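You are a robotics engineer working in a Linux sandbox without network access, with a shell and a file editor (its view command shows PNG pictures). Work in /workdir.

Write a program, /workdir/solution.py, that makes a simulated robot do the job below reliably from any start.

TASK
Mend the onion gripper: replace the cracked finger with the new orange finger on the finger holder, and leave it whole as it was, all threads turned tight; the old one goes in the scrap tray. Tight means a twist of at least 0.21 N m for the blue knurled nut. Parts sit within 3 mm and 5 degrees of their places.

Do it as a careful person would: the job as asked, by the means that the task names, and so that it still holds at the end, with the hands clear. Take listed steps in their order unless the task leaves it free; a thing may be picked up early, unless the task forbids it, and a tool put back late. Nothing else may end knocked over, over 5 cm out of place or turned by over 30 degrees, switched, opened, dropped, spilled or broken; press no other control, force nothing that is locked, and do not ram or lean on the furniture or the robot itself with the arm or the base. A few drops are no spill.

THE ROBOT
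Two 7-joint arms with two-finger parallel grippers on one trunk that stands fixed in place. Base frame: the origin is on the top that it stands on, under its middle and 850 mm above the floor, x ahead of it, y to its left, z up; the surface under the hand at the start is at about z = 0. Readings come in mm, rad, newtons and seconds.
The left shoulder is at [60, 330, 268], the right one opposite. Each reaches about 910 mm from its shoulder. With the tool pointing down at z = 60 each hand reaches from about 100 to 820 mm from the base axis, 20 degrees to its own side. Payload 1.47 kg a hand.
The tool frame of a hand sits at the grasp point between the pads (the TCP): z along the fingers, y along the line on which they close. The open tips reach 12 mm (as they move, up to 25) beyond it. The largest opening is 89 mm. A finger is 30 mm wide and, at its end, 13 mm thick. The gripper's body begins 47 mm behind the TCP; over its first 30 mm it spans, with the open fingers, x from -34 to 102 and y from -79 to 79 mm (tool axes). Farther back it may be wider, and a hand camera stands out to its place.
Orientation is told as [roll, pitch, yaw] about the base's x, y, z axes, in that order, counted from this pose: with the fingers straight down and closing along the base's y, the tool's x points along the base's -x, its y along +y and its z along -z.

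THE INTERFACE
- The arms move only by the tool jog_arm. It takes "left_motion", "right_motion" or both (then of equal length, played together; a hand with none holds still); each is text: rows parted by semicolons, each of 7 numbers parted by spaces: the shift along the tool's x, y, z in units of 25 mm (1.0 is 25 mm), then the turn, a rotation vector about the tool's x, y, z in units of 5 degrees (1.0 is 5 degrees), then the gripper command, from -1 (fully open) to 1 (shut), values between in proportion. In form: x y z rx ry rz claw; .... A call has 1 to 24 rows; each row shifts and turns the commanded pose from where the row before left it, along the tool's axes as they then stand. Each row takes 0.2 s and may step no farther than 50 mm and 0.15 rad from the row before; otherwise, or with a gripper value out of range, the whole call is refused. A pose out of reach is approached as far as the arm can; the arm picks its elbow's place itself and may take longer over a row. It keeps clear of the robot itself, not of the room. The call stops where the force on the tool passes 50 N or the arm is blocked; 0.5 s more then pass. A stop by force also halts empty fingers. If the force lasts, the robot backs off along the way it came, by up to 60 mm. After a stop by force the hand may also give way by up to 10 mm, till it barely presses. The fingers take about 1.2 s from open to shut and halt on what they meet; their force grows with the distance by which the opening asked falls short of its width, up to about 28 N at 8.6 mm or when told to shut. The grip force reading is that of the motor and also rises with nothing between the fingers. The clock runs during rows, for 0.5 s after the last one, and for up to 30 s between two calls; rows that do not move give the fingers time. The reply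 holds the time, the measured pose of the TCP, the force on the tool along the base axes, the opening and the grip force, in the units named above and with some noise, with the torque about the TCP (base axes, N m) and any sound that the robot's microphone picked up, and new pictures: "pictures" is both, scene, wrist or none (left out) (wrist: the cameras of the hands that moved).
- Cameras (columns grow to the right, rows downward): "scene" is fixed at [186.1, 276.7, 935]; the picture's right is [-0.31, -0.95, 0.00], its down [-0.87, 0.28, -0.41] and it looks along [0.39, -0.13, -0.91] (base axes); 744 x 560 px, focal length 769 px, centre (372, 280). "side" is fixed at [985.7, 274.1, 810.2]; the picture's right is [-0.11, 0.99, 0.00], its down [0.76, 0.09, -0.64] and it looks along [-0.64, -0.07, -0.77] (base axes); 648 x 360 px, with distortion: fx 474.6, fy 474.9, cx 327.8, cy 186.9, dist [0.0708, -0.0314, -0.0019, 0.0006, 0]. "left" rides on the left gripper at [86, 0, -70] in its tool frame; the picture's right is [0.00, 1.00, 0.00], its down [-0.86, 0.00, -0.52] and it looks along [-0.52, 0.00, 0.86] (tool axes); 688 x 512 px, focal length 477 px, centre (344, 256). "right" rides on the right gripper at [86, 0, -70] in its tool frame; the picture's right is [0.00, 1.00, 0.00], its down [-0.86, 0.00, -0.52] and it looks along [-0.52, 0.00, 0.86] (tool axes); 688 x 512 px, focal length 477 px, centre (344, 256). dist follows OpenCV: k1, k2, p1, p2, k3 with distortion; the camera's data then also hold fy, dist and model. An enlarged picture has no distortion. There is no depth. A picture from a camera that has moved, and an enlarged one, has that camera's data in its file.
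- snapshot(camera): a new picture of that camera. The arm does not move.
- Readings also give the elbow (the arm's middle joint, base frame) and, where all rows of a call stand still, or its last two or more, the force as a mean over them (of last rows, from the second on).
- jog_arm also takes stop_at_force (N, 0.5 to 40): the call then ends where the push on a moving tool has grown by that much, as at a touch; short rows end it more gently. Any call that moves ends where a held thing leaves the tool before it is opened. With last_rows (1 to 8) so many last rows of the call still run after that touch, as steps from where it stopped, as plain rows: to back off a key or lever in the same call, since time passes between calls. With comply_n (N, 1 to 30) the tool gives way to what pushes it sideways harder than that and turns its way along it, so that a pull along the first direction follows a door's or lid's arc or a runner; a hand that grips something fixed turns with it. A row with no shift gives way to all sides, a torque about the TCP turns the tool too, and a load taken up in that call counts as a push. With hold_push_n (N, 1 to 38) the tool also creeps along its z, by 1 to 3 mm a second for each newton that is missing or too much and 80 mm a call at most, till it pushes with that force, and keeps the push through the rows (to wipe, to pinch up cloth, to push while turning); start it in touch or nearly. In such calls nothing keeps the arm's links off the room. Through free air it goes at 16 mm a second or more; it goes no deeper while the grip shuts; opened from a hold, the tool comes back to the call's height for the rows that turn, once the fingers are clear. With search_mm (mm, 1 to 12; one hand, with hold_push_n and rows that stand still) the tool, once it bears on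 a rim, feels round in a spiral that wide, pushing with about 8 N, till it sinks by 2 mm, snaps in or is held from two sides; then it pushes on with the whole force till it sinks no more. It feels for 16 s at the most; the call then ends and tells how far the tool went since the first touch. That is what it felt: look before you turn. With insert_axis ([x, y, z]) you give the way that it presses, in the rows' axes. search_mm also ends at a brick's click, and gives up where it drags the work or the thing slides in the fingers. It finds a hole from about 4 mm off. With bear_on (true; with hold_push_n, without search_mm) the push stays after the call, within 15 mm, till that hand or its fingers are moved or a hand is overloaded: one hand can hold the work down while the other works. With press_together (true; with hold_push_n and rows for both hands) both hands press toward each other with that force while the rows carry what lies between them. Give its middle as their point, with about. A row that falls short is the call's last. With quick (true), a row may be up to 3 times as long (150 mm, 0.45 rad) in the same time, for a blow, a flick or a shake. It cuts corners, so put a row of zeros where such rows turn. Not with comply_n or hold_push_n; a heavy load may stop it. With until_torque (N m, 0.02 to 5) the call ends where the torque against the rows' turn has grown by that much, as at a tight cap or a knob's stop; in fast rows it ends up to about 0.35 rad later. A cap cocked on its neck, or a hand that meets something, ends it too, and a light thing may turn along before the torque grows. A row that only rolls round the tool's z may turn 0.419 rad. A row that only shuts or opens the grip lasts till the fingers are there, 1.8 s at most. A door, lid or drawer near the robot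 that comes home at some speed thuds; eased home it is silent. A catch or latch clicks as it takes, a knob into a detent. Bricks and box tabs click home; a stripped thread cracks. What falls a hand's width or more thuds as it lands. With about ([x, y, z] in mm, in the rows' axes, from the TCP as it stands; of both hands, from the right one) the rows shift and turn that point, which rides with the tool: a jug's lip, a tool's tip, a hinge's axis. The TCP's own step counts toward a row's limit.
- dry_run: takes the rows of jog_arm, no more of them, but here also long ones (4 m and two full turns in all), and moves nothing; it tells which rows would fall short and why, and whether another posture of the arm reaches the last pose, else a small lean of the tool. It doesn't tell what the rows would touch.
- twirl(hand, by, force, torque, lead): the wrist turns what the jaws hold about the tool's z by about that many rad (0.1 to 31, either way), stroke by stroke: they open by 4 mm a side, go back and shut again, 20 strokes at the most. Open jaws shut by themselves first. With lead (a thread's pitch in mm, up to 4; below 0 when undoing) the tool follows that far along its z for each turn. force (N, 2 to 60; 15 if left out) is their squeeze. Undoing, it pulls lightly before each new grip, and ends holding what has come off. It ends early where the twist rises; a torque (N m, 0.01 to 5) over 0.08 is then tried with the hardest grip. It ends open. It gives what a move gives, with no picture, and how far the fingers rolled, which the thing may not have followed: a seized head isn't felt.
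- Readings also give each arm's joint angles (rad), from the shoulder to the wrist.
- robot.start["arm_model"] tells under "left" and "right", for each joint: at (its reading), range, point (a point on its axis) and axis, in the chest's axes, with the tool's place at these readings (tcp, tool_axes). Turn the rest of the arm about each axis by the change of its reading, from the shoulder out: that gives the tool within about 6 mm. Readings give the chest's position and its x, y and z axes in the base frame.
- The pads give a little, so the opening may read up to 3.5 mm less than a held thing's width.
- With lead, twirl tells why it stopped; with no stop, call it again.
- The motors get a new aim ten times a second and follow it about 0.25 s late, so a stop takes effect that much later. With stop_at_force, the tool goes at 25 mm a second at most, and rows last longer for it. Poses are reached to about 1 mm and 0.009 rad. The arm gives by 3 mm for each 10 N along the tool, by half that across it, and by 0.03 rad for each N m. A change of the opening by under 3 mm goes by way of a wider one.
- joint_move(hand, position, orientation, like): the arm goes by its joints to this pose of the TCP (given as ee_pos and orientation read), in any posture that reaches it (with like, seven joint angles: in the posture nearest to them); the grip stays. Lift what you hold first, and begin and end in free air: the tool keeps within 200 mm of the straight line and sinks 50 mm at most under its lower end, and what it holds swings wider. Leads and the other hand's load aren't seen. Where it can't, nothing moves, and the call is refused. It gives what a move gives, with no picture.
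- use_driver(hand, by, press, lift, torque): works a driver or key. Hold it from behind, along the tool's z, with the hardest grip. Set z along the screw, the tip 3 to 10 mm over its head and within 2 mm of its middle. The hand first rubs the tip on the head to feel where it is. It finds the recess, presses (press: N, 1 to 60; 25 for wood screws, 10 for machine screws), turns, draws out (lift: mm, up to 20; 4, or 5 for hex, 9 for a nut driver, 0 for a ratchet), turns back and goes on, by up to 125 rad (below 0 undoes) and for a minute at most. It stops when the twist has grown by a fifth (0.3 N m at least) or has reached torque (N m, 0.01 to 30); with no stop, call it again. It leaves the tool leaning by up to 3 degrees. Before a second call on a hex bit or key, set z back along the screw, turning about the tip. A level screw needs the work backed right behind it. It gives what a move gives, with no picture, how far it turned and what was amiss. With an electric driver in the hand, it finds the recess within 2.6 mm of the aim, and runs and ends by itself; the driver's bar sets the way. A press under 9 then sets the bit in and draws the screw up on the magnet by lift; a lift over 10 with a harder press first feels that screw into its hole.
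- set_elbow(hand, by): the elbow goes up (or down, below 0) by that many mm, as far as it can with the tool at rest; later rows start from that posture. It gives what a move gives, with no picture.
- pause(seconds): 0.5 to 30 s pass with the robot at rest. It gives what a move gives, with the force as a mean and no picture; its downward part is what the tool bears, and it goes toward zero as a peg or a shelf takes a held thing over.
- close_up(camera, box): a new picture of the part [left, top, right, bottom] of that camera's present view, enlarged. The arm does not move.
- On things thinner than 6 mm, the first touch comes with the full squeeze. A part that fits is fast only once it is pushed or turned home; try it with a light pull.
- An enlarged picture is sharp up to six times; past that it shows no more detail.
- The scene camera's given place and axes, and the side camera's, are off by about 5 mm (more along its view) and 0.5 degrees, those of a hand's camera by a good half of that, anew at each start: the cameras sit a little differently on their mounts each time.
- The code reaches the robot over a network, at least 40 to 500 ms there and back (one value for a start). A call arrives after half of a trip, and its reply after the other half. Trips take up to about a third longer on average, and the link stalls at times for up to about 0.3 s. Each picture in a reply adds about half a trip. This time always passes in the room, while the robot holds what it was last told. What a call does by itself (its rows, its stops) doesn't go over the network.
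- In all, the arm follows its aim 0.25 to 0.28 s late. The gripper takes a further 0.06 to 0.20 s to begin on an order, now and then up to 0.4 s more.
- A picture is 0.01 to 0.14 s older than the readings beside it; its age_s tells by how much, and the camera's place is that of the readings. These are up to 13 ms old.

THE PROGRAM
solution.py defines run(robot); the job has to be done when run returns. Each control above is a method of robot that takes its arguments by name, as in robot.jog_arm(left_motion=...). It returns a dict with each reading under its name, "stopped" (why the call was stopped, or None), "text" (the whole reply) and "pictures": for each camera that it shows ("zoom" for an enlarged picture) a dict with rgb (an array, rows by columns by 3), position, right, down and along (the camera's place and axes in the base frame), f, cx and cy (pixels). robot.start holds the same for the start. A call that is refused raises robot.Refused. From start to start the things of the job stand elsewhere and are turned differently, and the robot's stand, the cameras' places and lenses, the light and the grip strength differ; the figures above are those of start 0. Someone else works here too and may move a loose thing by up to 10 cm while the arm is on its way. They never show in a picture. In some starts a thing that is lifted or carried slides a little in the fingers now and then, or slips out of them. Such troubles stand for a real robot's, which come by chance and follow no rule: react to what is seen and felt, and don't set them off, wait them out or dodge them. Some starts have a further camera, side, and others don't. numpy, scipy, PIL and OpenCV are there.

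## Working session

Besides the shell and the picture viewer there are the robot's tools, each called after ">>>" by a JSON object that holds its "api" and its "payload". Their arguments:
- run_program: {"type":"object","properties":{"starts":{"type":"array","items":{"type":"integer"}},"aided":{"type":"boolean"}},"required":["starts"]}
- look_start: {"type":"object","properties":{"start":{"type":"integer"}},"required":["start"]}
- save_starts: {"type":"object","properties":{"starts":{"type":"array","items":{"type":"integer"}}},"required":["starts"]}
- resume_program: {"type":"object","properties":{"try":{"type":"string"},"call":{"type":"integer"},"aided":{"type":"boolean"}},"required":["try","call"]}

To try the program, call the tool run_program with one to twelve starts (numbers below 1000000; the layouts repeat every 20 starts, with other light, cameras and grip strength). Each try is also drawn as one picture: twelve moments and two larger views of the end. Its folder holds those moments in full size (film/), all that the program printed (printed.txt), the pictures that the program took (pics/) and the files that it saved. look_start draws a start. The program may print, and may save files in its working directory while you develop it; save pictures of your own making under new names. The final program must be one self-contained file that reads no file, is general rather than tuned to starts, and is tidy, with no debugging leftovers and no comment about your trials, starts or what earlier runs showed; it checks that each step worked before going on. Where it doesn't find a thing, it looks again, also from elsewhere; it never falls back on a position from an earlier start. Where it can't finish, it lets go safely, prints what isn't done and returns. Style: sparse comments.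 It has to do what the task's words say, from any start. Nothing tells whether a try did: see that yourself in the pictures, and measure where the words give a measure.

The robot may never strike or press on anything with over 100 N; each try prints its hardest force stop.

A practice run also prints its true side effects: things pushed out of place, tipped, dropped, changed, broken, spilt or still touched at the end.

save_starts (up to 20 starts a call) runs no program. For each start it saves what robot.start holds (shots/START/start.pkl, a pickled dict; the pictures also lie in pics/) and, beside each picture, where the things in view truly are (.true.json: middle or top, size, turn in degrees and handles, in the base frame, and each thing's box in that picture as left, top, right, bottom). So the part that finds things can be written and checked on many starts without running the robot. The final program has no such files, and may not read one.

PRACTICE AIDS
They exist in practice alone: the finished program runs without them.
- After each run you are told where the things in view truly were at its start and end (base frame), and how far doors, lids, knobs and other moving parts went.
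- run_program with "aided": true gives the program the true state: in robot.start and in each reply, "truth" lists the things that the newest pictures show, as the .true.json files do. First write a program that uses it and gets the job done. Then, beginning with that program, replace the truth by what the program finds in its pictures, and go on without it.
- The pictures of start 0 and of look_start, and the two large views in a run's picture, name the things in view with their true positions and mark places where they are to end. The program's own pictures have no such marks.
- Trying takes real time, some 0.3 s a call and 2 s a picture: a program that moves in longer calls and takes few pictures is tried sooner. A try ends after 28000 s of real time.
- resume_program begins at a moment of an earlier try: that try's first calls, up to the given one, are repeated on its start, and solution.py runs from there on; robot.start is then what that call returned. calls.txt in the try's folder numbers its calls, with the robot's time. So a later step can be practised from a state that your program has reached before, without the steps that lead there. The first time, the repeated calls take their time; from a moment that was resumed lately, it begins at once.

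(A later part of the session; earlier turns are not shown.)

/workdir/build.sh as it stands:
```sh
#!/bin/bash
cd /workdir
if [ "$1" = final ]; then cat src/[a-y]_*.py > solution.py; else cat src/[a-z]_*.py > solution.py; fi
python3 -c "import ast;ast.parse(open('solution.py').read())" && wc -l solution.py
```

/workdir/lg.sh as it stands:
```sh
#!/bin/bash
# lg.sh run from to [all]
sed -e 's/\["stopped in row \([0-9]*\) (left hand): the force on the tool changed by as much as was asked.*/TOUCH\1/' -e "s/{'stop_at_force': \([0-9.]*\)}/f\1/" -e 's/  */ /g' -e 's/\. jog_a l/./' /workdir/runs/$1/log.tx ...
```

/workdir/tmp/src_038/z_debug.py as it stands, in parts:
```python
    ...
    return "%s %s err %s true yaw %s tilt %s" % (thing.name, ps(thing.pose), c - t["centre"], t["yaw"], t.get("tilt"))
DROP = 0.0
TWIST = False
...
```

```bash
cd /workdir && sed -n 1,330p src/f_job.py
```

```text
# ---------------------------------------------------------------- the job

SNUG, TIGHT, STANDOFF = 0.16, 0.32, 50.0
NUT_GRIP = NUT_GRIPS[0]
NUT_GRIP_HEIGHT = NUT_GRIP.height - NUT_GRIP.depth + tip_reach(NUT_GRIP.width)
# Allowances for a grasp: room round the hand, spare opening and the wrist's largest roll.
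USUAL, ROOMY = [(4, 14, 160), (0.5, 8, 180)], [(10, 14, 155)]
PECKS = (0, 0, 0.6, -0.6, 1.2, -1.2, 0, 0.6, -0.6, 1.8, -1.8, 0)


class Job(Bench):

    @property
    def held(self):
        return self.arm.parts[0]

    @property
    def slant(self):
        return slant_of(self.held.seat)

    def check_hold(self, view):
        """See how the held part now sits in the jaws."""
        part, best = self.held, (None, 0.0)
        wider = [((x, 0, z), (12, 6, 3, 2)) for x, z in ((0, 0), (0, 6), (6, 0), (-6, 0), (0, -6))]
        for shift, reaches in [((0, 0, 0), (4, 3, 2)), *wider]:
            found = fit([view], part.solids, view.tool @ pose(shift) @ part.seat, part.slack_in_jaws, reaches,
                        pivot=view.tool @ pose((0, 0, 18)))
            best = max(best, found, key=lambda f: f[1])
            if best[1] > 0.8:
                break
        if best[1] > 0.5:
            part.correct(best[0])

    def approach(self, tool):
        self.travel(tool)
        return self.arm.feel(tool, step=5)

    def unmoved(self, thing):
        before = thing.pose
        return self.refit(thing, [self.arm.look()]) and gap(before, thing.pose) < 6

    def hover(self, tool, height, thing):
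        """Stop over a tool pose; return whether the thing there is seen where it was."""
        return self.approach(shifted(tool, height * UP)) and self.unmoved(thing)

    def choose_grasp(self, part, failed, allowances=USUAL):
        """A grasp to which the hand can come from above and then along its fingers, unlike those that failed."""
        grasps = sorted(part.grasps(), key=lambda g: sum(np.linalg.norm(difference(g[0], f)) < 40 for f in failed))
        solids, obstacles = self.hiders(part.host or part), self.obstacles(part.host or part)
        for room, margin, roll_limit in allowances:
            for tool, width in grasps:
                opening = min(width + margin, OPEN)
                if (all(self.is_clear(backed(tool, by), opening, solids, room) for by in (0, STANDOFF / 2))
                        and self.has_room(backed(tool, STANDOFF), opening, obstacles, room, roll_limit)):
                    return tool, width, opening
        raise Cramped(f"there is no room to take the {part.name}")

    def pick(self, part):
        """Take a part and lift it clear."""
        arm, failed = self.arm, []
        for attempt in range(6):
            if part.host is not None:
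                self.locate(part.host, 110, arm.roll(self.choose_grasp(part, failed)[0]))
            elif attempt:
                self.find(part)
            tool, width, opening = self.choose_grasp(part, failed)
            grasp = inverse(part.pose) @ tool
            arm.grip(opening)
            if self.approach(backed(tool, STANDOFF)):
                if not self.unmoved(part.host or part) and attempt % 2 == 0:
                    continue
                if arm.descend(part.pose @ grasp, (20, 5, 0), line=-tool[:3, 2]):
                    arm.grip(0)
                    if abs(arm.width - width) < 2.5 and self.draw_out(part):
                        return
                    arm.grip(opening)
                arm.feel(backed(arm.aim, STANDOFF), 12, 5)
            failed.append(tool)
        raise Cramped(f"the {part.name} could not be taken")

    def draw_out(self, part):
        """Lift the gripped part; if it sticks in its seat, set it back."""
        arm, seat, host, start = self.arm, part.seat, part.host, self.arm.aim
        arm.hold(part)
        if host is None:
            way_out = [shifted(tool, 5 * UP) for tool in (start, backed(start, STANDOFF))]
            arm.follow(arm.path(way_out, 5), stop_at_force=12)
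        elif not arm.rise(part.lift):
            arm.feel(start, 8)
            part.put(seat, host)
        return part.host is arm

    def grasp_at(self, part, frame):
        """How the part would sit in the jaws if it were taken from this pose; None if it couldn't be taken."""
        seat, host = part.seat, part.host
        part.put(frame)
        try:
            return inverse(self.choose_grasp(part, [], ROOMY)[0]) @ frame
        except Cramped:
            return None
        finally:
            part.put(seat, host)

    def pulls(self, part):
        """Free shifts of a lying part toward bare spots, first those after which it can be taken."""
        points, solids = apply(part.pose, skin(part.solids, 4)), self.hiders(part)
        middle, doubtful = points.mean(axis=0), []
        lengths = self.distances(middle)
        for k in np.argsort(2 * lengths + self.drawbacks(self.obstacles(part), 60))[:400:5]:
            pull = np.clip(lengths[k], 35, 110) * unit((self.spots[k] - middle) * (1, 1, 0))
            if min(s.distance(points + share * pull).min() for s in solids for share in np.linspace(0.2, 1, 5)) > -1:
                if self.grasp_at(part, shifted(part.pose, pull)) is None:
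                    doubtful.append(pull)
                else:
                    yield pull
        yield from doubtful

    def pressing(self, part, pull):
        """A pose in which the shut jaws bear on the part's top or front end and can make this pull, or None."""
        points, solids, obstacles = apply(part.pose, skin(part.solids, 4)), self.hiders(part), self.obstacles(part)
        ahead = points @ unit(pull)
        tilts, patches, spins = (0, 20, 35, 50), [points[ahead > ahead.max() - 25], points], (0, 180, 90, -90)
        if isinstance(part, RoundPart):  # a corner of the jaws catches in its hole
            tilts, patches, spins = (35, 50, 20), [points], (45, -45, 135, -135)
        for tilt, patch, spin in product(tilts, patches, spins):
            tool = pose(axes=turn(np.cross(UP, pull), tilt)) @ downward((0, 0, 0), heading(pull) + spin)
            tool = shifted(tool, summit(patch) + summit(-apply(tool, corners(jaws(0)))))
            if (all(self.is_clear(shifted(tool, k * pull - 3 * UP), 0, solids, 2) for k in np.linspace(0, 1, 5))
                    and self.has_room(shifted(tool, 15 * UP), 0, obstacles, 2)):
                return tool
        return None

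    def drag_out(self, part):
        """Draw a lying part toward open table; return whether there was a way."""
        arm = self.arm
        for pull in self.pulls(part):
            tool = self.pressing(part, pull)
            if tool is not None:
                arm.grip(0)
                if self.approach(shifted(tool, 15 * UP)) and not arm.feel(shifted(tool, -12 * UP), 2, 1.5):
                    arm.follow(arm.path([arm.aim] * 3 + [shifted(arm.aim, pull)], 5.5), hold_push_n=3)
                arm.rise(25)
                arm.grip(60)
                part.put(shifted(part.pose, pull))
                return True
        return False

    def make_room(self, part):
        """Drag a cramped part out, or else move what was put down beside it; return whether either could be done."""
        if part.bottom < 20 and self.drag_out(part):
            return True
        earlier = takewhile(lambda other: other is not part, (self.nut, self.cover))
        near = [other for other in earlier if other.host is None and gap(other.pose, pose(part.top)) < 130]
        for other in near:
            self.carry(other, self.set_aside, self.aside)
        return bool(near)

    def let_go(self, seat, host=None):
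        self.held.put(seat, host)
        self.arm.grip(self.arm.held_width + 14)
        self.arm.rise(25)

    def standing(self, yaw, tilt, place):
        """The tool pose that sets the held part down on a place."""
        tool, part = downward((0, 0, 0), yaw, tilt), self.held
        points = apply(tool @ part.seat, corners(part.solids))
        low = min(points[:, 2].min(), lowest(tool, hand_points(round(self.arm.held_width))[0]))
        return shifted(tool, place - np.r_[(points.min(axis=0) + points.max(axis=0))[:2] / 2, low])

    def touch_down(self, tool):
        """Lower the load till it rests; return whether that was at about the tool's height."""
        if self.arm.feel(shifted(tool, 13 * UP), step=5):
            self.arm.feel(shifted(tool, -6 * UP), 2.5, 1.5)
        return self.arm.pose[2, 3] - tool[2, 3] < 9

    def placings(self):
        """Yaws, tilts and bare spots for setting the held part down: a finger flat, else as upright as can be."""
        arm, part, obstacles = self.arm, self.held, self.obstacles()
        topples = isinstance(part, RoundPart) and abs(self.slant) > 60
        size = np.ptp(corners(part.solids), axis=0).max() / 2 + 25 * topples
        cost = self.distances(self.stand.pose[:3, 3]) + self.drawbacks(obstacles, size + 45)
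        for fallen in (f for f in (self.new, *self.fingers) if f.host is None):
            cost += 8 * np.maximum(170 - self.distances(fallen.top), 0)
        roomy = self.room_at_spots(obstacles) > size - 15
        spots = [self.spots[k] for k in np.argsort(cost) if roomy[k]][:400:3]
        for steepest in (-47, -42, -36, -28):
            for spot in spots:
                tilt, yaw = self.slant, yaw_of(arm.aim) - 0.3 * arm.roll(arm.aim)
                if isinstance(part, Finger):
                    tilt = min(tilt + 84, tilt - 84, key=abs)
                    head = (downward(spot, 0, tilt) @ part.seat)[:3, 2]
                    yaw = heading(spot - self.stand.pose[:3, 3]) - heading(head)
                for spin in (0, -45, 45, -90, 90, -135, 135, 180):
                    way = yaw + spin, np.clip(tilt, steepest, 8 - steepest), spot
                    tool = self.standing(*way)
                    if self.has_room(tool, arm.held_width + 14, obstacles, 18) and self.can_retake(tool @ part.seat):
                        yield way

    def can_retake(self, frame):
        """Whether the held part, if it is a finger and is laid in this pose, can be taken again by its head."""
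        if not isinstance(self.held, Finger):
            return True
        seat = self.grasp_at(self.held, frame)
        return seat is not None and self.held.is_handy(seat)

    def set_aside(self):
        for _ in range(4):
            self.check_hold(self.arm.look())
            way = next(self.placings(), None)
            if way is None:
                break
            self.travel(self.standing(*way))
            self.check_hold(self.arm.look())
            if self.touch_down(self.standing(*way)):
                self.let_go(self.held.pose)
                return
            keep = self.distances(way[2]) > 70
            self.spots, self.margins = self.spots[keep], self.margins[keep]
            self.arm.rise(40)
        raise Trouble(f"there is no room to put the {self.held.name} down")

    def laying(self, end, tilt):
        """The tool pose that sets the held finger's tip down in one end of the tray."""
        tool = self.tray.pose @ downward((0, 0, 0), end, tilt)
        tip = apply(tool @ self.held.seat, (0, 0, -BLADE))
        return shifted(tool, apply(self.tray.pose @ flat(0, 0, 0, end), (-46, 0, TRAY_FLOOR + 1)) - tip)

    def scrap(self):
        """Lay the held finger along the tray, tip first."""
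        arm, part = self.arm, self.held
        for attempt in range(4):
            self.check_hold(arm.look())
            self.locate(self.tray, 270, arm.roll(arm.aim))
            obstacles = self.obstacles()
            tilts = [tilt for tilt in (40, 30, 15, 0, -15, -30) if 22 < tilt - self.slant < 80]
            ways = [(end, tilt) for tilt in tilts for end in (0, 180)]
            way = next((w for w in ways if self.has_room(self.laying(*w), arm.held_width + 14, obstacles, 3)), None)
            if way is None:
                raise Trouble("there is no room to reach the scrap tray")
            if (self.hover(self.laying(*way), 60, self.tray) or attempt % 2) and self.touch_down(self.laying(*way)):
                self.let_go(self.tray.pose @ flat(0, 0, 0, way[0]) @ flat(34, 0, TRAY_FLOOR, 90) @ part.rests[0])
                return
            arm.rise(40)
        raise Trouble("the cracked finger could not be laid in the tray")

    def seating(self, seat):
        return self.stand.pose @ seat @ inverse(self.held.seat)

    def line_up(self, seats, height):
        """Bring the held part over one of these seats, with the camera outward; return which."""
        arm, obstacles = self.arm, self.obstacles()
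        self.check_hold(arm.look())
        for seat in sorted(seats, key=lambda s: -(s @ inverse(self.held.seat))[:2, 0] @ s[:2, 3]):
            if self.has_room(shifted(self.seating(seat), 18 * UP), arm.held_width + 14, obstacles, 1):
                for _ in range(2):
                    self.locate(self.stand, 170, arm.roll(self.seating(seat)))
                    if self.hover(self.seating(seat), height, self.stand):
                        break
                return seat
        raise Trouble(f"there is no room to fit the {self.held.name}")

    def fit_in(self, seat, depth, spins=(0, 90, -90, 180)):
        """Lower the held part into a seat on the stand. It meets the rim at depth above the seat."""
        arm, part = self.arm, self.held
        entry = (0, 0, corners(part.solids)[:, 2].min())
        for _ in range(2):
            lined = self.line_up([seat @ flat(0, 0, 0, spin) for spin in spins], depth + 16)
            for aside in PECKS:
                view = arm.look()
                self.check_hold(view)
                self.refit(self.stand, [view], (6, 3, 2))
                tool = self.seating(lined @ flat(aside, 0))
                if arm.descend(tool, (depth + 10, depth + 6, depth + 3), apply(part.seat, entry)):
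                    arm.feel(shifted(arm.aim, -10 * UP), 3, 1.5)
                if self.sink(tool, depth):
                    self.let_go(lined, self.stand)
                    return
                arm.rise(tool[2, 3] + depth + 14 - arm.pose[2, 3])
        raise Trouble(f"the {part.name} did not go into its place")

    def sink(self, tool, depth):
        """Go on from the rim to the seat; return whether the part got there."""
        arm, near = self.arm, 2.0
        for _ in range(4):
            above = arm.pose[2, 3] - tool[2, 3]
            if above < near:
                return True
            if above < depth - 3 or isinstance(self.held, RoundPart):
                arm.feel(shifted(arm.aim, -(above + 4) * UP), 6, 3 if above > 8 else 1.5)
                if arm.pose[2, 3] - tool[2, 3] < above - 2:
                    continue
            if isinstance(self.held, Finger):
                return above < 18
            arm.follow([arm.aim] * 3, hold_push_n=5, search_mm=3)
            if "it sank" in arm.reply["text"]:
                near = 3.8
        return arm.pose[2, 3] - tool[2, 3] < near

    def grip_nut(self, roll, height):
        """Take hold of the nut on its stud, with the wrist wound to this roll."""
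        arm, stand = self.arm, self.stand
        arm.grip(NUT_GRIP.width + 12)
        for _ in range(3):
            if np.linalg.norm(arm.pose[:3, 3] - stand.pose[:3, 3] - height * UP) > 8:
                self.locate(stand, 90, roll)
                if not (self.hover(arm.rolled(stand.pose[:3, 3] + height * UP, roll), 30, stand)
                        and arm.descend(arm.rolled(stand.pose[:3, 3] + height * UP, roll), (15, 4))):
                    arm.rise(30)
                    continue
            arm.wind(roll)
            self.refit(stand, [arm.look()], (6, 3, 2))
            arm.descend(downward(stand.pose[:3, 3] + height * UP, yaw_of(arm.aim)), (0, 0))
            arm.grip(0)
            if abs(arm.width - NUT_GRIP.width) < 2.5:
                return
            arm.grip(NUT_GRIP.width + 20)
            arm.rise(50)
        raise Lost("the nut could not be gripped")

    def unscrew(self):
        """Turn the nut back, stroke by stroke, till a light pull lifts it."""
        arm, nut = self.arm, self.nut
        for stroke in range(16):
            self.grip_nut(-155, nut.seat[2, 3] + NUT_GRIP_HEIGHT)
            if stroke == 0:
                arm.follow([arm.aim @ flat(0, 0, 0, -a) for a in (3, 6, 9, 12)])
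            before = arm.aim
            arm.screw(arm.wrist - 155)
```

```bash
cd /workdir && sed -n 331,800p src/f_job.py
```

```text
            turned = arm.aim
            seat = flat(0, 0, min(nut.seat[2, 3] + turned[2, 3] - before[2, 3], LEAD_IN + 1.5))
            nut.put(seat, self.stand)
            arm.hold(nut)
            if arm.feel(shifted(turned, 8 * UP), 4, 1.5):
                return
            nut.put(seat, self.stand)
            arm.move(turned)
        raise Trouble("the nut did not come off")

    def screw_on(self):
        """Set the held nut on the stud and run it down till it is snug."""
        arm, nut = self.arm, self.nut
        self.fit_in(NUT_LOOSE, STUD_TOP - LEAD_IN)
        for stroke in range(14):
            self.grip_nut(155, COVER_TOP + NUT_GRIP_HEIGHT + 1.5)
            free = arm.screw(310, until_torque=SNUG, **({"hold_push_n": 3} if stroke < 2 else {}))
            nut.put(flat(0, 0, max(nut.seat[2, 3] - PITCH * 310 / 360, COVER_TOP)), self.stand)
            if not free:
                break
        arm.grip(NUT_GRIP.width + 14)
        arm.rise(25)

    def tighten(self):
        arm = self.arm
        for torque in (TIGHT, TIGHT, 0.85 * TIGHT):
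            self.grip_nut(60, COVER_TOP + NUT_GRIP_HEIGHT)
            arm.reply = self.robot.twirl(hand=arm.side, by=3, force=30, torque=torque, lead=PITCH)
            arm.aim, arm.opening = arm.pose, arm.width
            if "rose to the torque" in arm.reply["text"]:
                arm.grip(NUT_GRIP.width + 14)
                arm.rise(25)
                if self.measure(self.nut) and self.seated(self.nut, NUT_SEAT):
                    return
        raise Trouble("the nut did not get tight")

    def aside(self, part):
        points = apply(part.pose, corners(part.solids))
        return (part.host is None and lean(part.pose) < 8 and part.bottom < 1
                and all(solid.distance(points).min() > 3 for solid in self.obstacles(part)))

    def in_tray(self, part):
        points = apply(inverse(self.tray.pose) @ part.pose, corners(part.solids))
        return np.all(np.abs(points).max(axis=0) < (78, 39, 40))

    def seated(self, part, seat):
        off = inverse(self.stand.pose @ seat) @ part.pose
        return gap(off, pose()) < 4 and abs(off[2, 3]) < 2.2 and lean(off) < 4.5

    def carry(self, part, deliver, arrived):
        """Take the part and deliver it. If it falls or misses, find it and begin again."""
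        for _ in range(8):
            askew = isinstance(part, RoundPart) and part.host is None and not self.aside(part)
            try:
                if part is self.nut and part.host is self.stand:
                    self.unscrew()
                else:
                    self.pick(part)
                if askew or not part.is_handy(part.seat):
                    self.set_aside()
                else:
                    deliver()
            except Lost as lost:
                print(f"Looking again: {lost}.")
                self.arm.grip(60)
            except Cramped:
                if not self.make_room(part):
                    raise
            self.find(part)
            if arrived(part):
                return
        raise Trouble(f"the {part.name} did not get to its place")

    def begin(self):
        other = Arm(self.robot, "right")
        other.move(other.rolled(RIGHT_HAND_PARK, 140))
        self.survey()

    def install(self, part, seat, deliver):
        self.carry(part, deliver, lambda _: self.seated(part, seat))

    def steps(self):
        return [
            ("find the things", self.begin),
            ("take the nut off", lambda: self.carry(self.nut, self.set_aside, self.aside)),
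            ("take the cover off", lambda: self.carry(self.cover, self.set_aside, self.aside)),
            ("find the cracked finger", self.find_cracked),
            ("scrap the cracked finger", lambda: self.carry(self.old, self.scrap, self.in_tray)),
            ("fit the new finger", lambda: self.install(
                self.new, self.slot, lambda: self.fit_in(self.slot, BLADE, (0, 180)))),
            ("put the cover back", lambda: self.install(
                self.cover, COVER_SEAT, lambda: self.fit_in(COVER_SEAT, STUD_TOP - HEAD_TOP))),
            ("screw the nut on", lambda: self.install(self.nut, NUT_SEAT, self.screw_on)),
            ("tighten the nut", self.tighten)]

    def give_up(self):
        """Put down what is held and take the hand clear."""
        arm = self.arm
        with suppress(Trouble, self.robot.Refused):
            if arm.parts:
                self.set_aside()
        with suppress(Trouble, self.robot.Refused):
            if arm.parts:
                arm.feel(shifted(arm.aim, -arm.aim[2, 3] * UP), 3, 5)
                self.let_go(None)
        with suppress(Trouble, self.robot.Refused):
            arm.grip(max(arm.width + 14, arm.opening))
            self.travel(arm.aim)


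def run(robot):
    job = Job(robot)
    steps = job.steps()
    for done, (_, step) in enumerate(steps):
        try:
            step()
        except Exception as trouble:
            print(f"Stopped: {trouble}. Not done: {', '.join(name for name, _ in steps[done:])}.")
            job.give_up()
            return
    print("The onion gripper is mended.")
```

```bash
cd /workdir && ./lg.sh 040_start10 200 400 240 | grep -v "dry:" | head -90; cat runs/040_start10/printed.txt | tail -20; ls runs/040_start10 runs/040_start10/film
```

```text
 402.4 #200 . f4.0 [603.1, 187.2, 32.1] [ -0.1 0. 138.7] F [0.1, -0.4, 0.3] Tz 0.01 w 42.5 j6 0.7 j7 -0.339 el 486 
 403.4 #201 . f4.0 [603.1, 186.1, 26.8] [ -0.1 0. 138.7] F [0.2, -0.6, -0.5] Tz -0.04 w 42.5 j6 0.7 j7 -0.335 el 483 
 404.9 #202 . [603.3, 186.2, 26.9] [ -0.1 0. 138.7] F [0.2, 0.1, -0.3] Tz 0.02 w 29.9 j6 0.7 j7 -0.335 el 483 
 408.1 #203 . f12 [602.0, 185.8, 81.7] [ -0.1 0. 138.7] F [0.4, 0.0, -0.6] Tz 0.04 w 29.9 j6 0.8 j7 -0.356 el 504 
 413.2 #205 . [627.1, 261.6, 201.9] [ 0.1 -0.2 89.7] F [-0.5, -0.5, 0.2] Tz 0.02 w 29.9 j6 1.1 j7 -1.365 el 522 
 418.6 #206 . f4.0 [627.2, 261.1, 85.6] [ 0.1 -0.2 89.9] F [-0.5, 0.1, -0.6] Tz 0.03 w 29.9 j6 0.9 j7 -1.306 el 496 
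 419.9 #207 . [627.1, 261.2, 85.2] [ 0.1 -0.2 89.9] F [0.2, 0.5, -0.1] Tz 0.01 w 43.9 j6 0.9 j7 -1.306 el 496 
 421.7 #208 . f12.0 [626.5, 261.8, 111.5] [ 0.1 -0.2 89.9] F [0.2, 0.5, -0.9] Tz -0.04 w 43.9 j6 0.9 j7 -1.319 el 503 ['heard: thud']
 423.0 #209 . [626.5, 261.8, 111.4] [ 0.1 -0.2 89.9] F [-0.2, -1.1, 0.5] Tz 0.0 w 59.5 j6 0.9 j7 -1.319 el 504 
 423.0 #209 > find nut
 424.7 #210 . [621.8, 221.6, 199.5] [ 0.3 -0.3 78.9] F [0.7, 0.9, 0.1] Tz 0.02 w 59.5 j6 1.1 j7 -1.459 el 521 
 428.4 #212 . [666.7, 256.5, 198.4] [ 0. -0.4 172.9] F [0.0, -0.6, -0.5] Tz -0.04 w 59.5 j6 1.2 j7 0.037 el 498 
 428.4 #213 measure share 0.00 False nut [627.3 261.2 0.0 y-90 l0.0] err [-187.7 225.2 850. ] true yaw -177.0 tilt 0
 428.4 #213 > search nut
 432.5 #214 . [644.9, 348.8, 349.4] [ 0.1 0.1 -93.1] F [-0.2, -0.5, -0.2] Tz 0.01 w 59.5 j6 1.6 j7 1.452 el 514 
 432.5 #215 spot share 0.38 False nut [627.3 261.2 0.0 y-90 l0.0] err [-187.7 225.2 850. ] true yaw -177.0 tilt 0
 442.9 #216 . [611.8, 187.5, 349.4] [ 0. -0.3 84.7] F [0.3, -0.3, -0.9] Tz -0.01 w 59.5 j6 1.6 j7 -1.34 el 524 
 444.0 #217 . [608.5, 173.7, 349.6] [ 0. -0.3 68.8] F [-0.2, 0.3, -0.1] Tz 0.03 w 59.5 j6 1.6 j7 -1.585 el 524 
 444.0 #218 spot share 0.50 False nut [627.3 261.2 0.0 y-90 l0.0] err [-187.7 225.2 850. ] true yaw -177.0 tilt 0
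 453.9 #219 . [640.6, 148.9, 349.8] [ -0.2 0.1 -112.2] F [-0.2, 0.4, 0.1] Tz 0.0 w 59.5 j6 1.7 j7 1.468 el 491 
 461.9 #221 . [558.3, 140.1, 200.8] [ -0.1 0.1 -110.9] F [0.1, 0.1, 0.9] Tz 0.02 w 59.5 j6 1.1 j7 1.562 el 542 
 465.4 #223 . [577.8, 88.8, 199.5] [ -0.2 0.1 155. ] F [0.1, -0.1, 0.4] Tz 0.02 w 59.5 j6 1.1 j7 0.044 el 525 
 465.4 #224 measure share 0.18 False nut [537.7 96.5 17.0 y150 l90.0] err [-273.3 67.4 859. ] true yaw -177.0 tilt 0
 465.4 #224 spot share 0.18 False nut [627.3 261.2 0.0 y-90 l0.0] err [-187.7 225.2 850. ] true yaw -177.0 tilt 0
 470.5 #225 . [568.0, -5.4, 349.3] [ 0.2 0. 51.3] F [-0.8, 0.2, -0.1] Tz -0.02 w 59.5 j6 1.7 j7 -1.552 el 486 
 470.5 #226 spot share 0.48 False nut [627.3 261.2 0.0 y-90 l0.0] err [-187.7 225.2 850. ] true yaw -177.0 tilt 0
 480.7 #227 . [603.7, 418.3, 349.6] [ -0.1 0. -128.3] F [0.6, -0.1, -0.3] Tz 0.0 w 59.5 j6 1.5 j7 0.723 el 537 
 482.9 #228 . [615.3, 550.4, 349.9] [ 0.1 -0.2 -73.6] F [-0.8, 0.6, 0.7] Tz -0.02 w 59.5 j6 1.6 j7 1.408 el 502 
 482.9 #229 spot share 0.55 False nut [627.3 261.2 0.0 y-90 l0.0] err [-187.7 225.2 850. ] true yaw -177.0 tilt 0
 492.6 #230 . [638.3, 386.9, 349.3] [ 0.1 -0.2 104.6] F [0.6, 0.3, -0.3] Tz -0.01 w 59.5 j6 1.6 j7 -1.368 el 515 
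 493.6 #231 . [640.4, 372.0, 349.8] [ 0.1 -0.2 88.8] F [0.7, 0.1, 0.2] Tz 0.03 w 59.5 j6 1.6 j7 -1.609 el 516 
 493.6 #232 spot share 0.50 False nut [627.3 261.2 0.0 y-90 l0.0] err [-187.7 225.2 850. ] true yaw -177.0 tilt 0
 503.7 #233 . [668.8, 345.9, 348.9] [ -0.2 0.1 -93.4] F [0.6, -0.1, -0.3] Tz 0.01 w 59.5 j6 1.7 j7 1.438 el 493 
 503.7 #234 spot share 0.00 False nut [627.3 261.2 0.0 y-90 l0.0] err [-187.7 225.2 850. ] true yaw -177.0 tilt 0
 513.4 #235 . [656.3, 208.4, 349.0] [-0.1 -0.2 87.6] F [0.2, 0.7, -0.7] Tz 0.0 w 59.5 j6 1.7 j7 -1.337 el 491 
 514.5 #236 . [654.8, 195.8, 348.9] [-0.1 -0.3 72.1] F [-0.2, -0.2, 0.3] Tz -0.01 w 59.5 j6 1.7 j7 -1.574 el 486 
 521.2 #238 . [710.3, 288.6, 198.8] [ 0.2 -0.2 86.2] F [-0.1, -0.3, -0.7] Tz 0.0 w 59.5 j6 1.3 j7 -1.47 el 459 
 524.6 #240 . [734.8, 327.9, 199.4] [ -0.1 -0.1 179.4] F [0.2, -0.3, 0.1] Tz 0.0 w 59.5 j6 1.4 j7 0.002 el 430 
 524.6 #241 measure share 0.34 False nut [704.6 336.2 12.7 y30 l90.0] err [-106.5 293.2 854.7] true yaw -177.0 tilt 0
 528.7 #242 . [708.5, 468.8, 199.4] [ -0.1 -0.1 -168.2] F [1.2, -0.9, 0.1] Tz -0.02 w 59.5 j6 1.3 j7 -0.017 el 451 
 532.2 #244 . [677.2, 422.0, 200.6] [-0.2 -0.2 98. ] F [-0.4, -0.7, 0.1] Tz 0.0 w 59.5 j6 1.2 j7 -1.496 el 489 
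 532.2 #245 measure share 0.24 False nut [670.1 469.5 13.8 y-9 l90.0] err [-146.1 425.6 855.8] true yaw -177.0 tilt 0
 536.4 #246 . [676.5, 418.7, 200.0] [-0.1 -0.2 98.2] F [0.6, 0.3, -0.3] Tz 0.01 w 59.5 j6 1.2 j7 -1.489 el 486 
 539.8 #248 . [708.0, 465.8, 200.8] [ -0.1 -0.3 -168.3] F [-0.2, 0.8, 0.3] Tz -0.01 w 59.5 j6 1.4 j7 -0.014 el 449 
 539.8 #249 measure share 0.27 False nut [666.7 449.8 13.9 y170 l90.0] err [-146.9 421.7 855.9] true yaw -177.0 tilt 0
 539.8 #249 spot share 0.27 False nut [627.3 261.2 0.0 y-90 l0.0] err [-187.7 225.2 850. ] true yaw -177.0 tilt 0
 545.8 #250 . [501.2, 350.2, 350.5] [ 0. 0.2 -92.8] F [-0.6, 0.7, -0.1] Tz -0.02 w 59.5 j6 1.4 j7 1.489 el 564 
 545.8 #251 spot share 0.42 False nut [627.3 261.2 0.0 y-90 l0.0] err [-187.7 225.2 850. ] true yaw -177.0 tilt 0
 555.9 #252 . [460.3, 195.0, 349.7] [ 0.2 -0.2 86.6] F [-0.2, 0.4, -0.1] Tz -0.01 w 59.5 j6 1.4 j7 -1.29 el 568 
 557.1 #253 . [455.1, 175.6, 349.5] [ 0.1 -0.2 63.4] F [0.3, 0.4, 0.1] Tz 0.02 w 59.5 j6 1.4 j7 -1.649 el 565 
 565.3 #255 . [571.4, 628.1, 202.6] [ 0.4 -0.2 120.1] F [0.2, 0.1, -0.1] Tz -0.01 w 59.5 j6 1.2 j7 -1.717 el 505 
 568.9 #257 . [582.2, 680.9, 202.6] [ -0.1 -0.1 -146.2] F [0.3, 0.0, 0.1] Tz -0.01 w 59.5 j6 1.3 j7 -0.265 el 465 
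 568.9 #258 measure share 0.16 False nut [550.1 667.1 6.6 y-10 l90.0] err [-266.3 623.2 848.6] true yaw -177.0 tilt 0
 572.8 #259 . [582.8, 680.5, 202.2] [ -0.1 -0.1 -146.4] F [-0.2, -0.9, -0.2] Tz 0.01 w 59.5 j6 1.3 j7 -0.265 el 465 
 576.2 #261 . [571.7, 625.6, 201.5] [ -0.1 -0.4 119.7] F [0.1, -0.1, -0.2] Tz 0.01 w 59.5 j6 1.2 j7 -1.728 el 508 
 576.2 #262 measure share 0.16 False nut [547.1 649.7 5.0 y170 l90.0] err [-266.4 621.6 847. ] true yaw -177.0 tilt 0
 576.2 #262 spot share 0.16 False nut [627.3 261.2 0.0 y-90 l0.0] err [-187.7 225.2 850. ] true yaw -177.0 tilt 0
 583.1 #263 . [571.5, 2.6, 351.4] [ -0.4 0.2 -127.5] F [1.0, 1.2, 0.6] Tz 0.04 w 59.5 j6 1.7 j7 1.4 el 488 
 583.1 #264 spot share 0.37 False nut [627.3 261.2 0.0 y-90 l0.0] err [-187.7 225.2 850. ] true yaw -177.0 tilt 0
 593.6 #265 . [494.5, -95.0, 350.3] [ 0. -0.2 55. ] F [1.3, 0.7, 0.2] Tz -0.01 w 59.5 j6 1.7 j7 -1.377 el 487 
 594.6 #266 . [487.4, -102.4, 349.8] [ 0. -0.2 39.3] F [0.1, -0.6, -0.3] Tz 0.01 w 59.5 j6 1.7 j7 -1.621 el 488 
 594.6 #267 spot share 0.50 False nut [627.3 261.2 0.0 y-90 l0.0] err [-187.7 225.2 850. ] true yaw -177.0 tilt 0
 601.2 #268 . [487.2, -102.6, 349.8] [ 0. -0.2 39.4] F [0.2, -0.1, -0.2] Tz 0.03 w 89.0 j6 1.7 j7 -1.618 el 488 
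 606.7 #269 . [542.5, -39.8, 348.7] [ -0.4 -0.1 -140.1] F [-0.2, -0.5, -0.6] Tz -0.01 w 89.0 j6 1.7 j7 1.267 el 487 
 607.5 #270 . [544.1, -37.1, 348.6] [ -0.3 0. -132.2] F [-0.2, 0.0, -0.2] Tz 0.02 w 89.0 j6 1.7 j7 1.396 el 489 
 607.5 #271 TRUTH [('onion gripper', [595.0, 353.0, 77.0], 175.0, 0), ('orange finger', [593.0, 336.0, 76.0], 175.0, 0), ('orange finger', [630.0, 367.0, 76.0], -95.0, 0), ('orange finger', [562.0, 373.0, 76.0], -95.0, 0), ('orange finger',
 613.2 #272 . [426.2, -149.5, 349.8] [-0.1 0.1 46.4] F [0.2, 0.4, -0.4] Tz -0.04 w 89.0 j6 1.6 j7 -1.361 el 498 
 614.2 #273 . [417.2, -159.7, 349.0] [ 0.2 -0.1 30.8] F [0.4, 0.4, 0.0] Tz -0.03 w 89.0 j6 1.7 j7 -1.613 el 494 
 614.2 #274 TRUTH [('onion gripper', [595.0, 353.0, 77.0], 175.0, 0), ('orange finger', [593.0, 336.0, 76.0], 175.0, 0), ('orange finger', [630.0, 367.0, 76.0], -95.0, 0), ('orange finger', [562.0, 373.0, 76.0], -95.0, 0), ('orange finger',
mode nut
0 calls 91 drags [] -> released nut [499.7 312.5 14.4 y87 l90.0] err [-0.3  0.  -0.6] true yaw 85.0 tilt 90
  forced drag True aim [455.5 361.4] -> nut [484.8 313.9 15.5 y87 l180.0] err [ 0.8 -0.1 -0.5] true yaw 130.0 tilt 180
1 FAILED the nut was not found drags [] nut [627.3 261.2 0.0 y-90 l0.0] err [-187.7  225.2  850. ] true yaw -177.0 tilt 0
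runs/040_start10:
calls.txt
film
film.png
log.txt
pics
printed.txt
shots.pkl
solution.py

runs/040_start10/film:
00_0s.png
01_39s.png
02_63s.png
03_94s.png
04_122s.png
05_152s.png
06_198s.png
07_252s.png
08_314s.png
09_419s.png
10_532s.png
11_615s.png
```

```bash
cd /workdir && sed -i 's/^DROP = 0.0/DROP = 0.22/' src/z_debug.py && ./build.sh && sed -i 's/^DROP = 0.22/DROP = 0.0/' src/z_debug.py && grep -n "^DROP" solution.py src/z_debug.py && sed -n 80,140p src/z_debug.py
```

```text
1551 solution.py
solution.py:1458:DROP = 0.22
src/z_debug.py:18:DROP = 0.0
_wrap("check_hold", lambda s, r, *a: "held %s %s" % (ps(pose((0, 0, 0), TOOL_DOWN) @ s.arm.parts[0].seat), vs(s.arm.parts[0])))
_wrap("calibrate", lambda s, r, *a: "%s mount %s" % (vs(s.stand), s.arm.mount))
_init = Job.__init__
def _job_init(self, robot): _init(self, robot); _S["job"] = self
Job.__init__ = _job_init
_run = run
def print(*a): _S["failed"] = a[0].startswith("Stopped"); log("PRINT", *a, traceback.format_exc() if _S["failed"] else ""); builtins.print(*a)
def run(robot):
    try: _run(Spy(robot))
    except Exception: _S["failed"] = True; log(traceback.format_exc()); builtins.print(traceback.format_exc()[-600:])
    j = _S["job"]
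    if _S.get("failed"):
        try:
            for p in list(j.arm.parts): p.put(None)
            j.arm.grip(89); here = j.arm.pose[:3, 3]
            for roll in (85, -95):
                j.look_from(np.r_[here[:2], 350] + 90 * j.arm.rolled(here, roll)[:3, 0], roll)
                log("TRUTH", [(x["name"], x["centre"], x["yaw"], x.get("tilt")) for x in _S["truth"] if "centre" in x and x["name"] != "onion"])
            j.robot.snapshot(camera="scene")
        except Exception: log(traceback.format_exc())
    elif TWIST:
        try:
            j.grip_nut(0, COVER_TOP + NUT_GRIP_HEIGHT)
            for way in (1, -1):
                for k in range(16):
                    j.arm.follow([j.arm.aim @ flat(0, 0, 0, 0.4 * way)] * 3); tz = j.arm.reading("ft_torque")[2]
                    if k % 2 or abs(tz) > 0.26: j.arm.look()
                    log("TWIST", way, tz, round(yaw_of(j.arm.pose), 2), [x["yaw"] for x in _S["truth"] if x["name"] in ("blue knurled nut", "onion gripper")])
                    if way > 0 and abs(tz) > 0.26: break
            j.arm.grip(45); j.arm.rise(30)
        except Exception: log(traceback.format_exc())
    pickle.dump(_S["shots"], open("shots.pkl", "wb"))
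```

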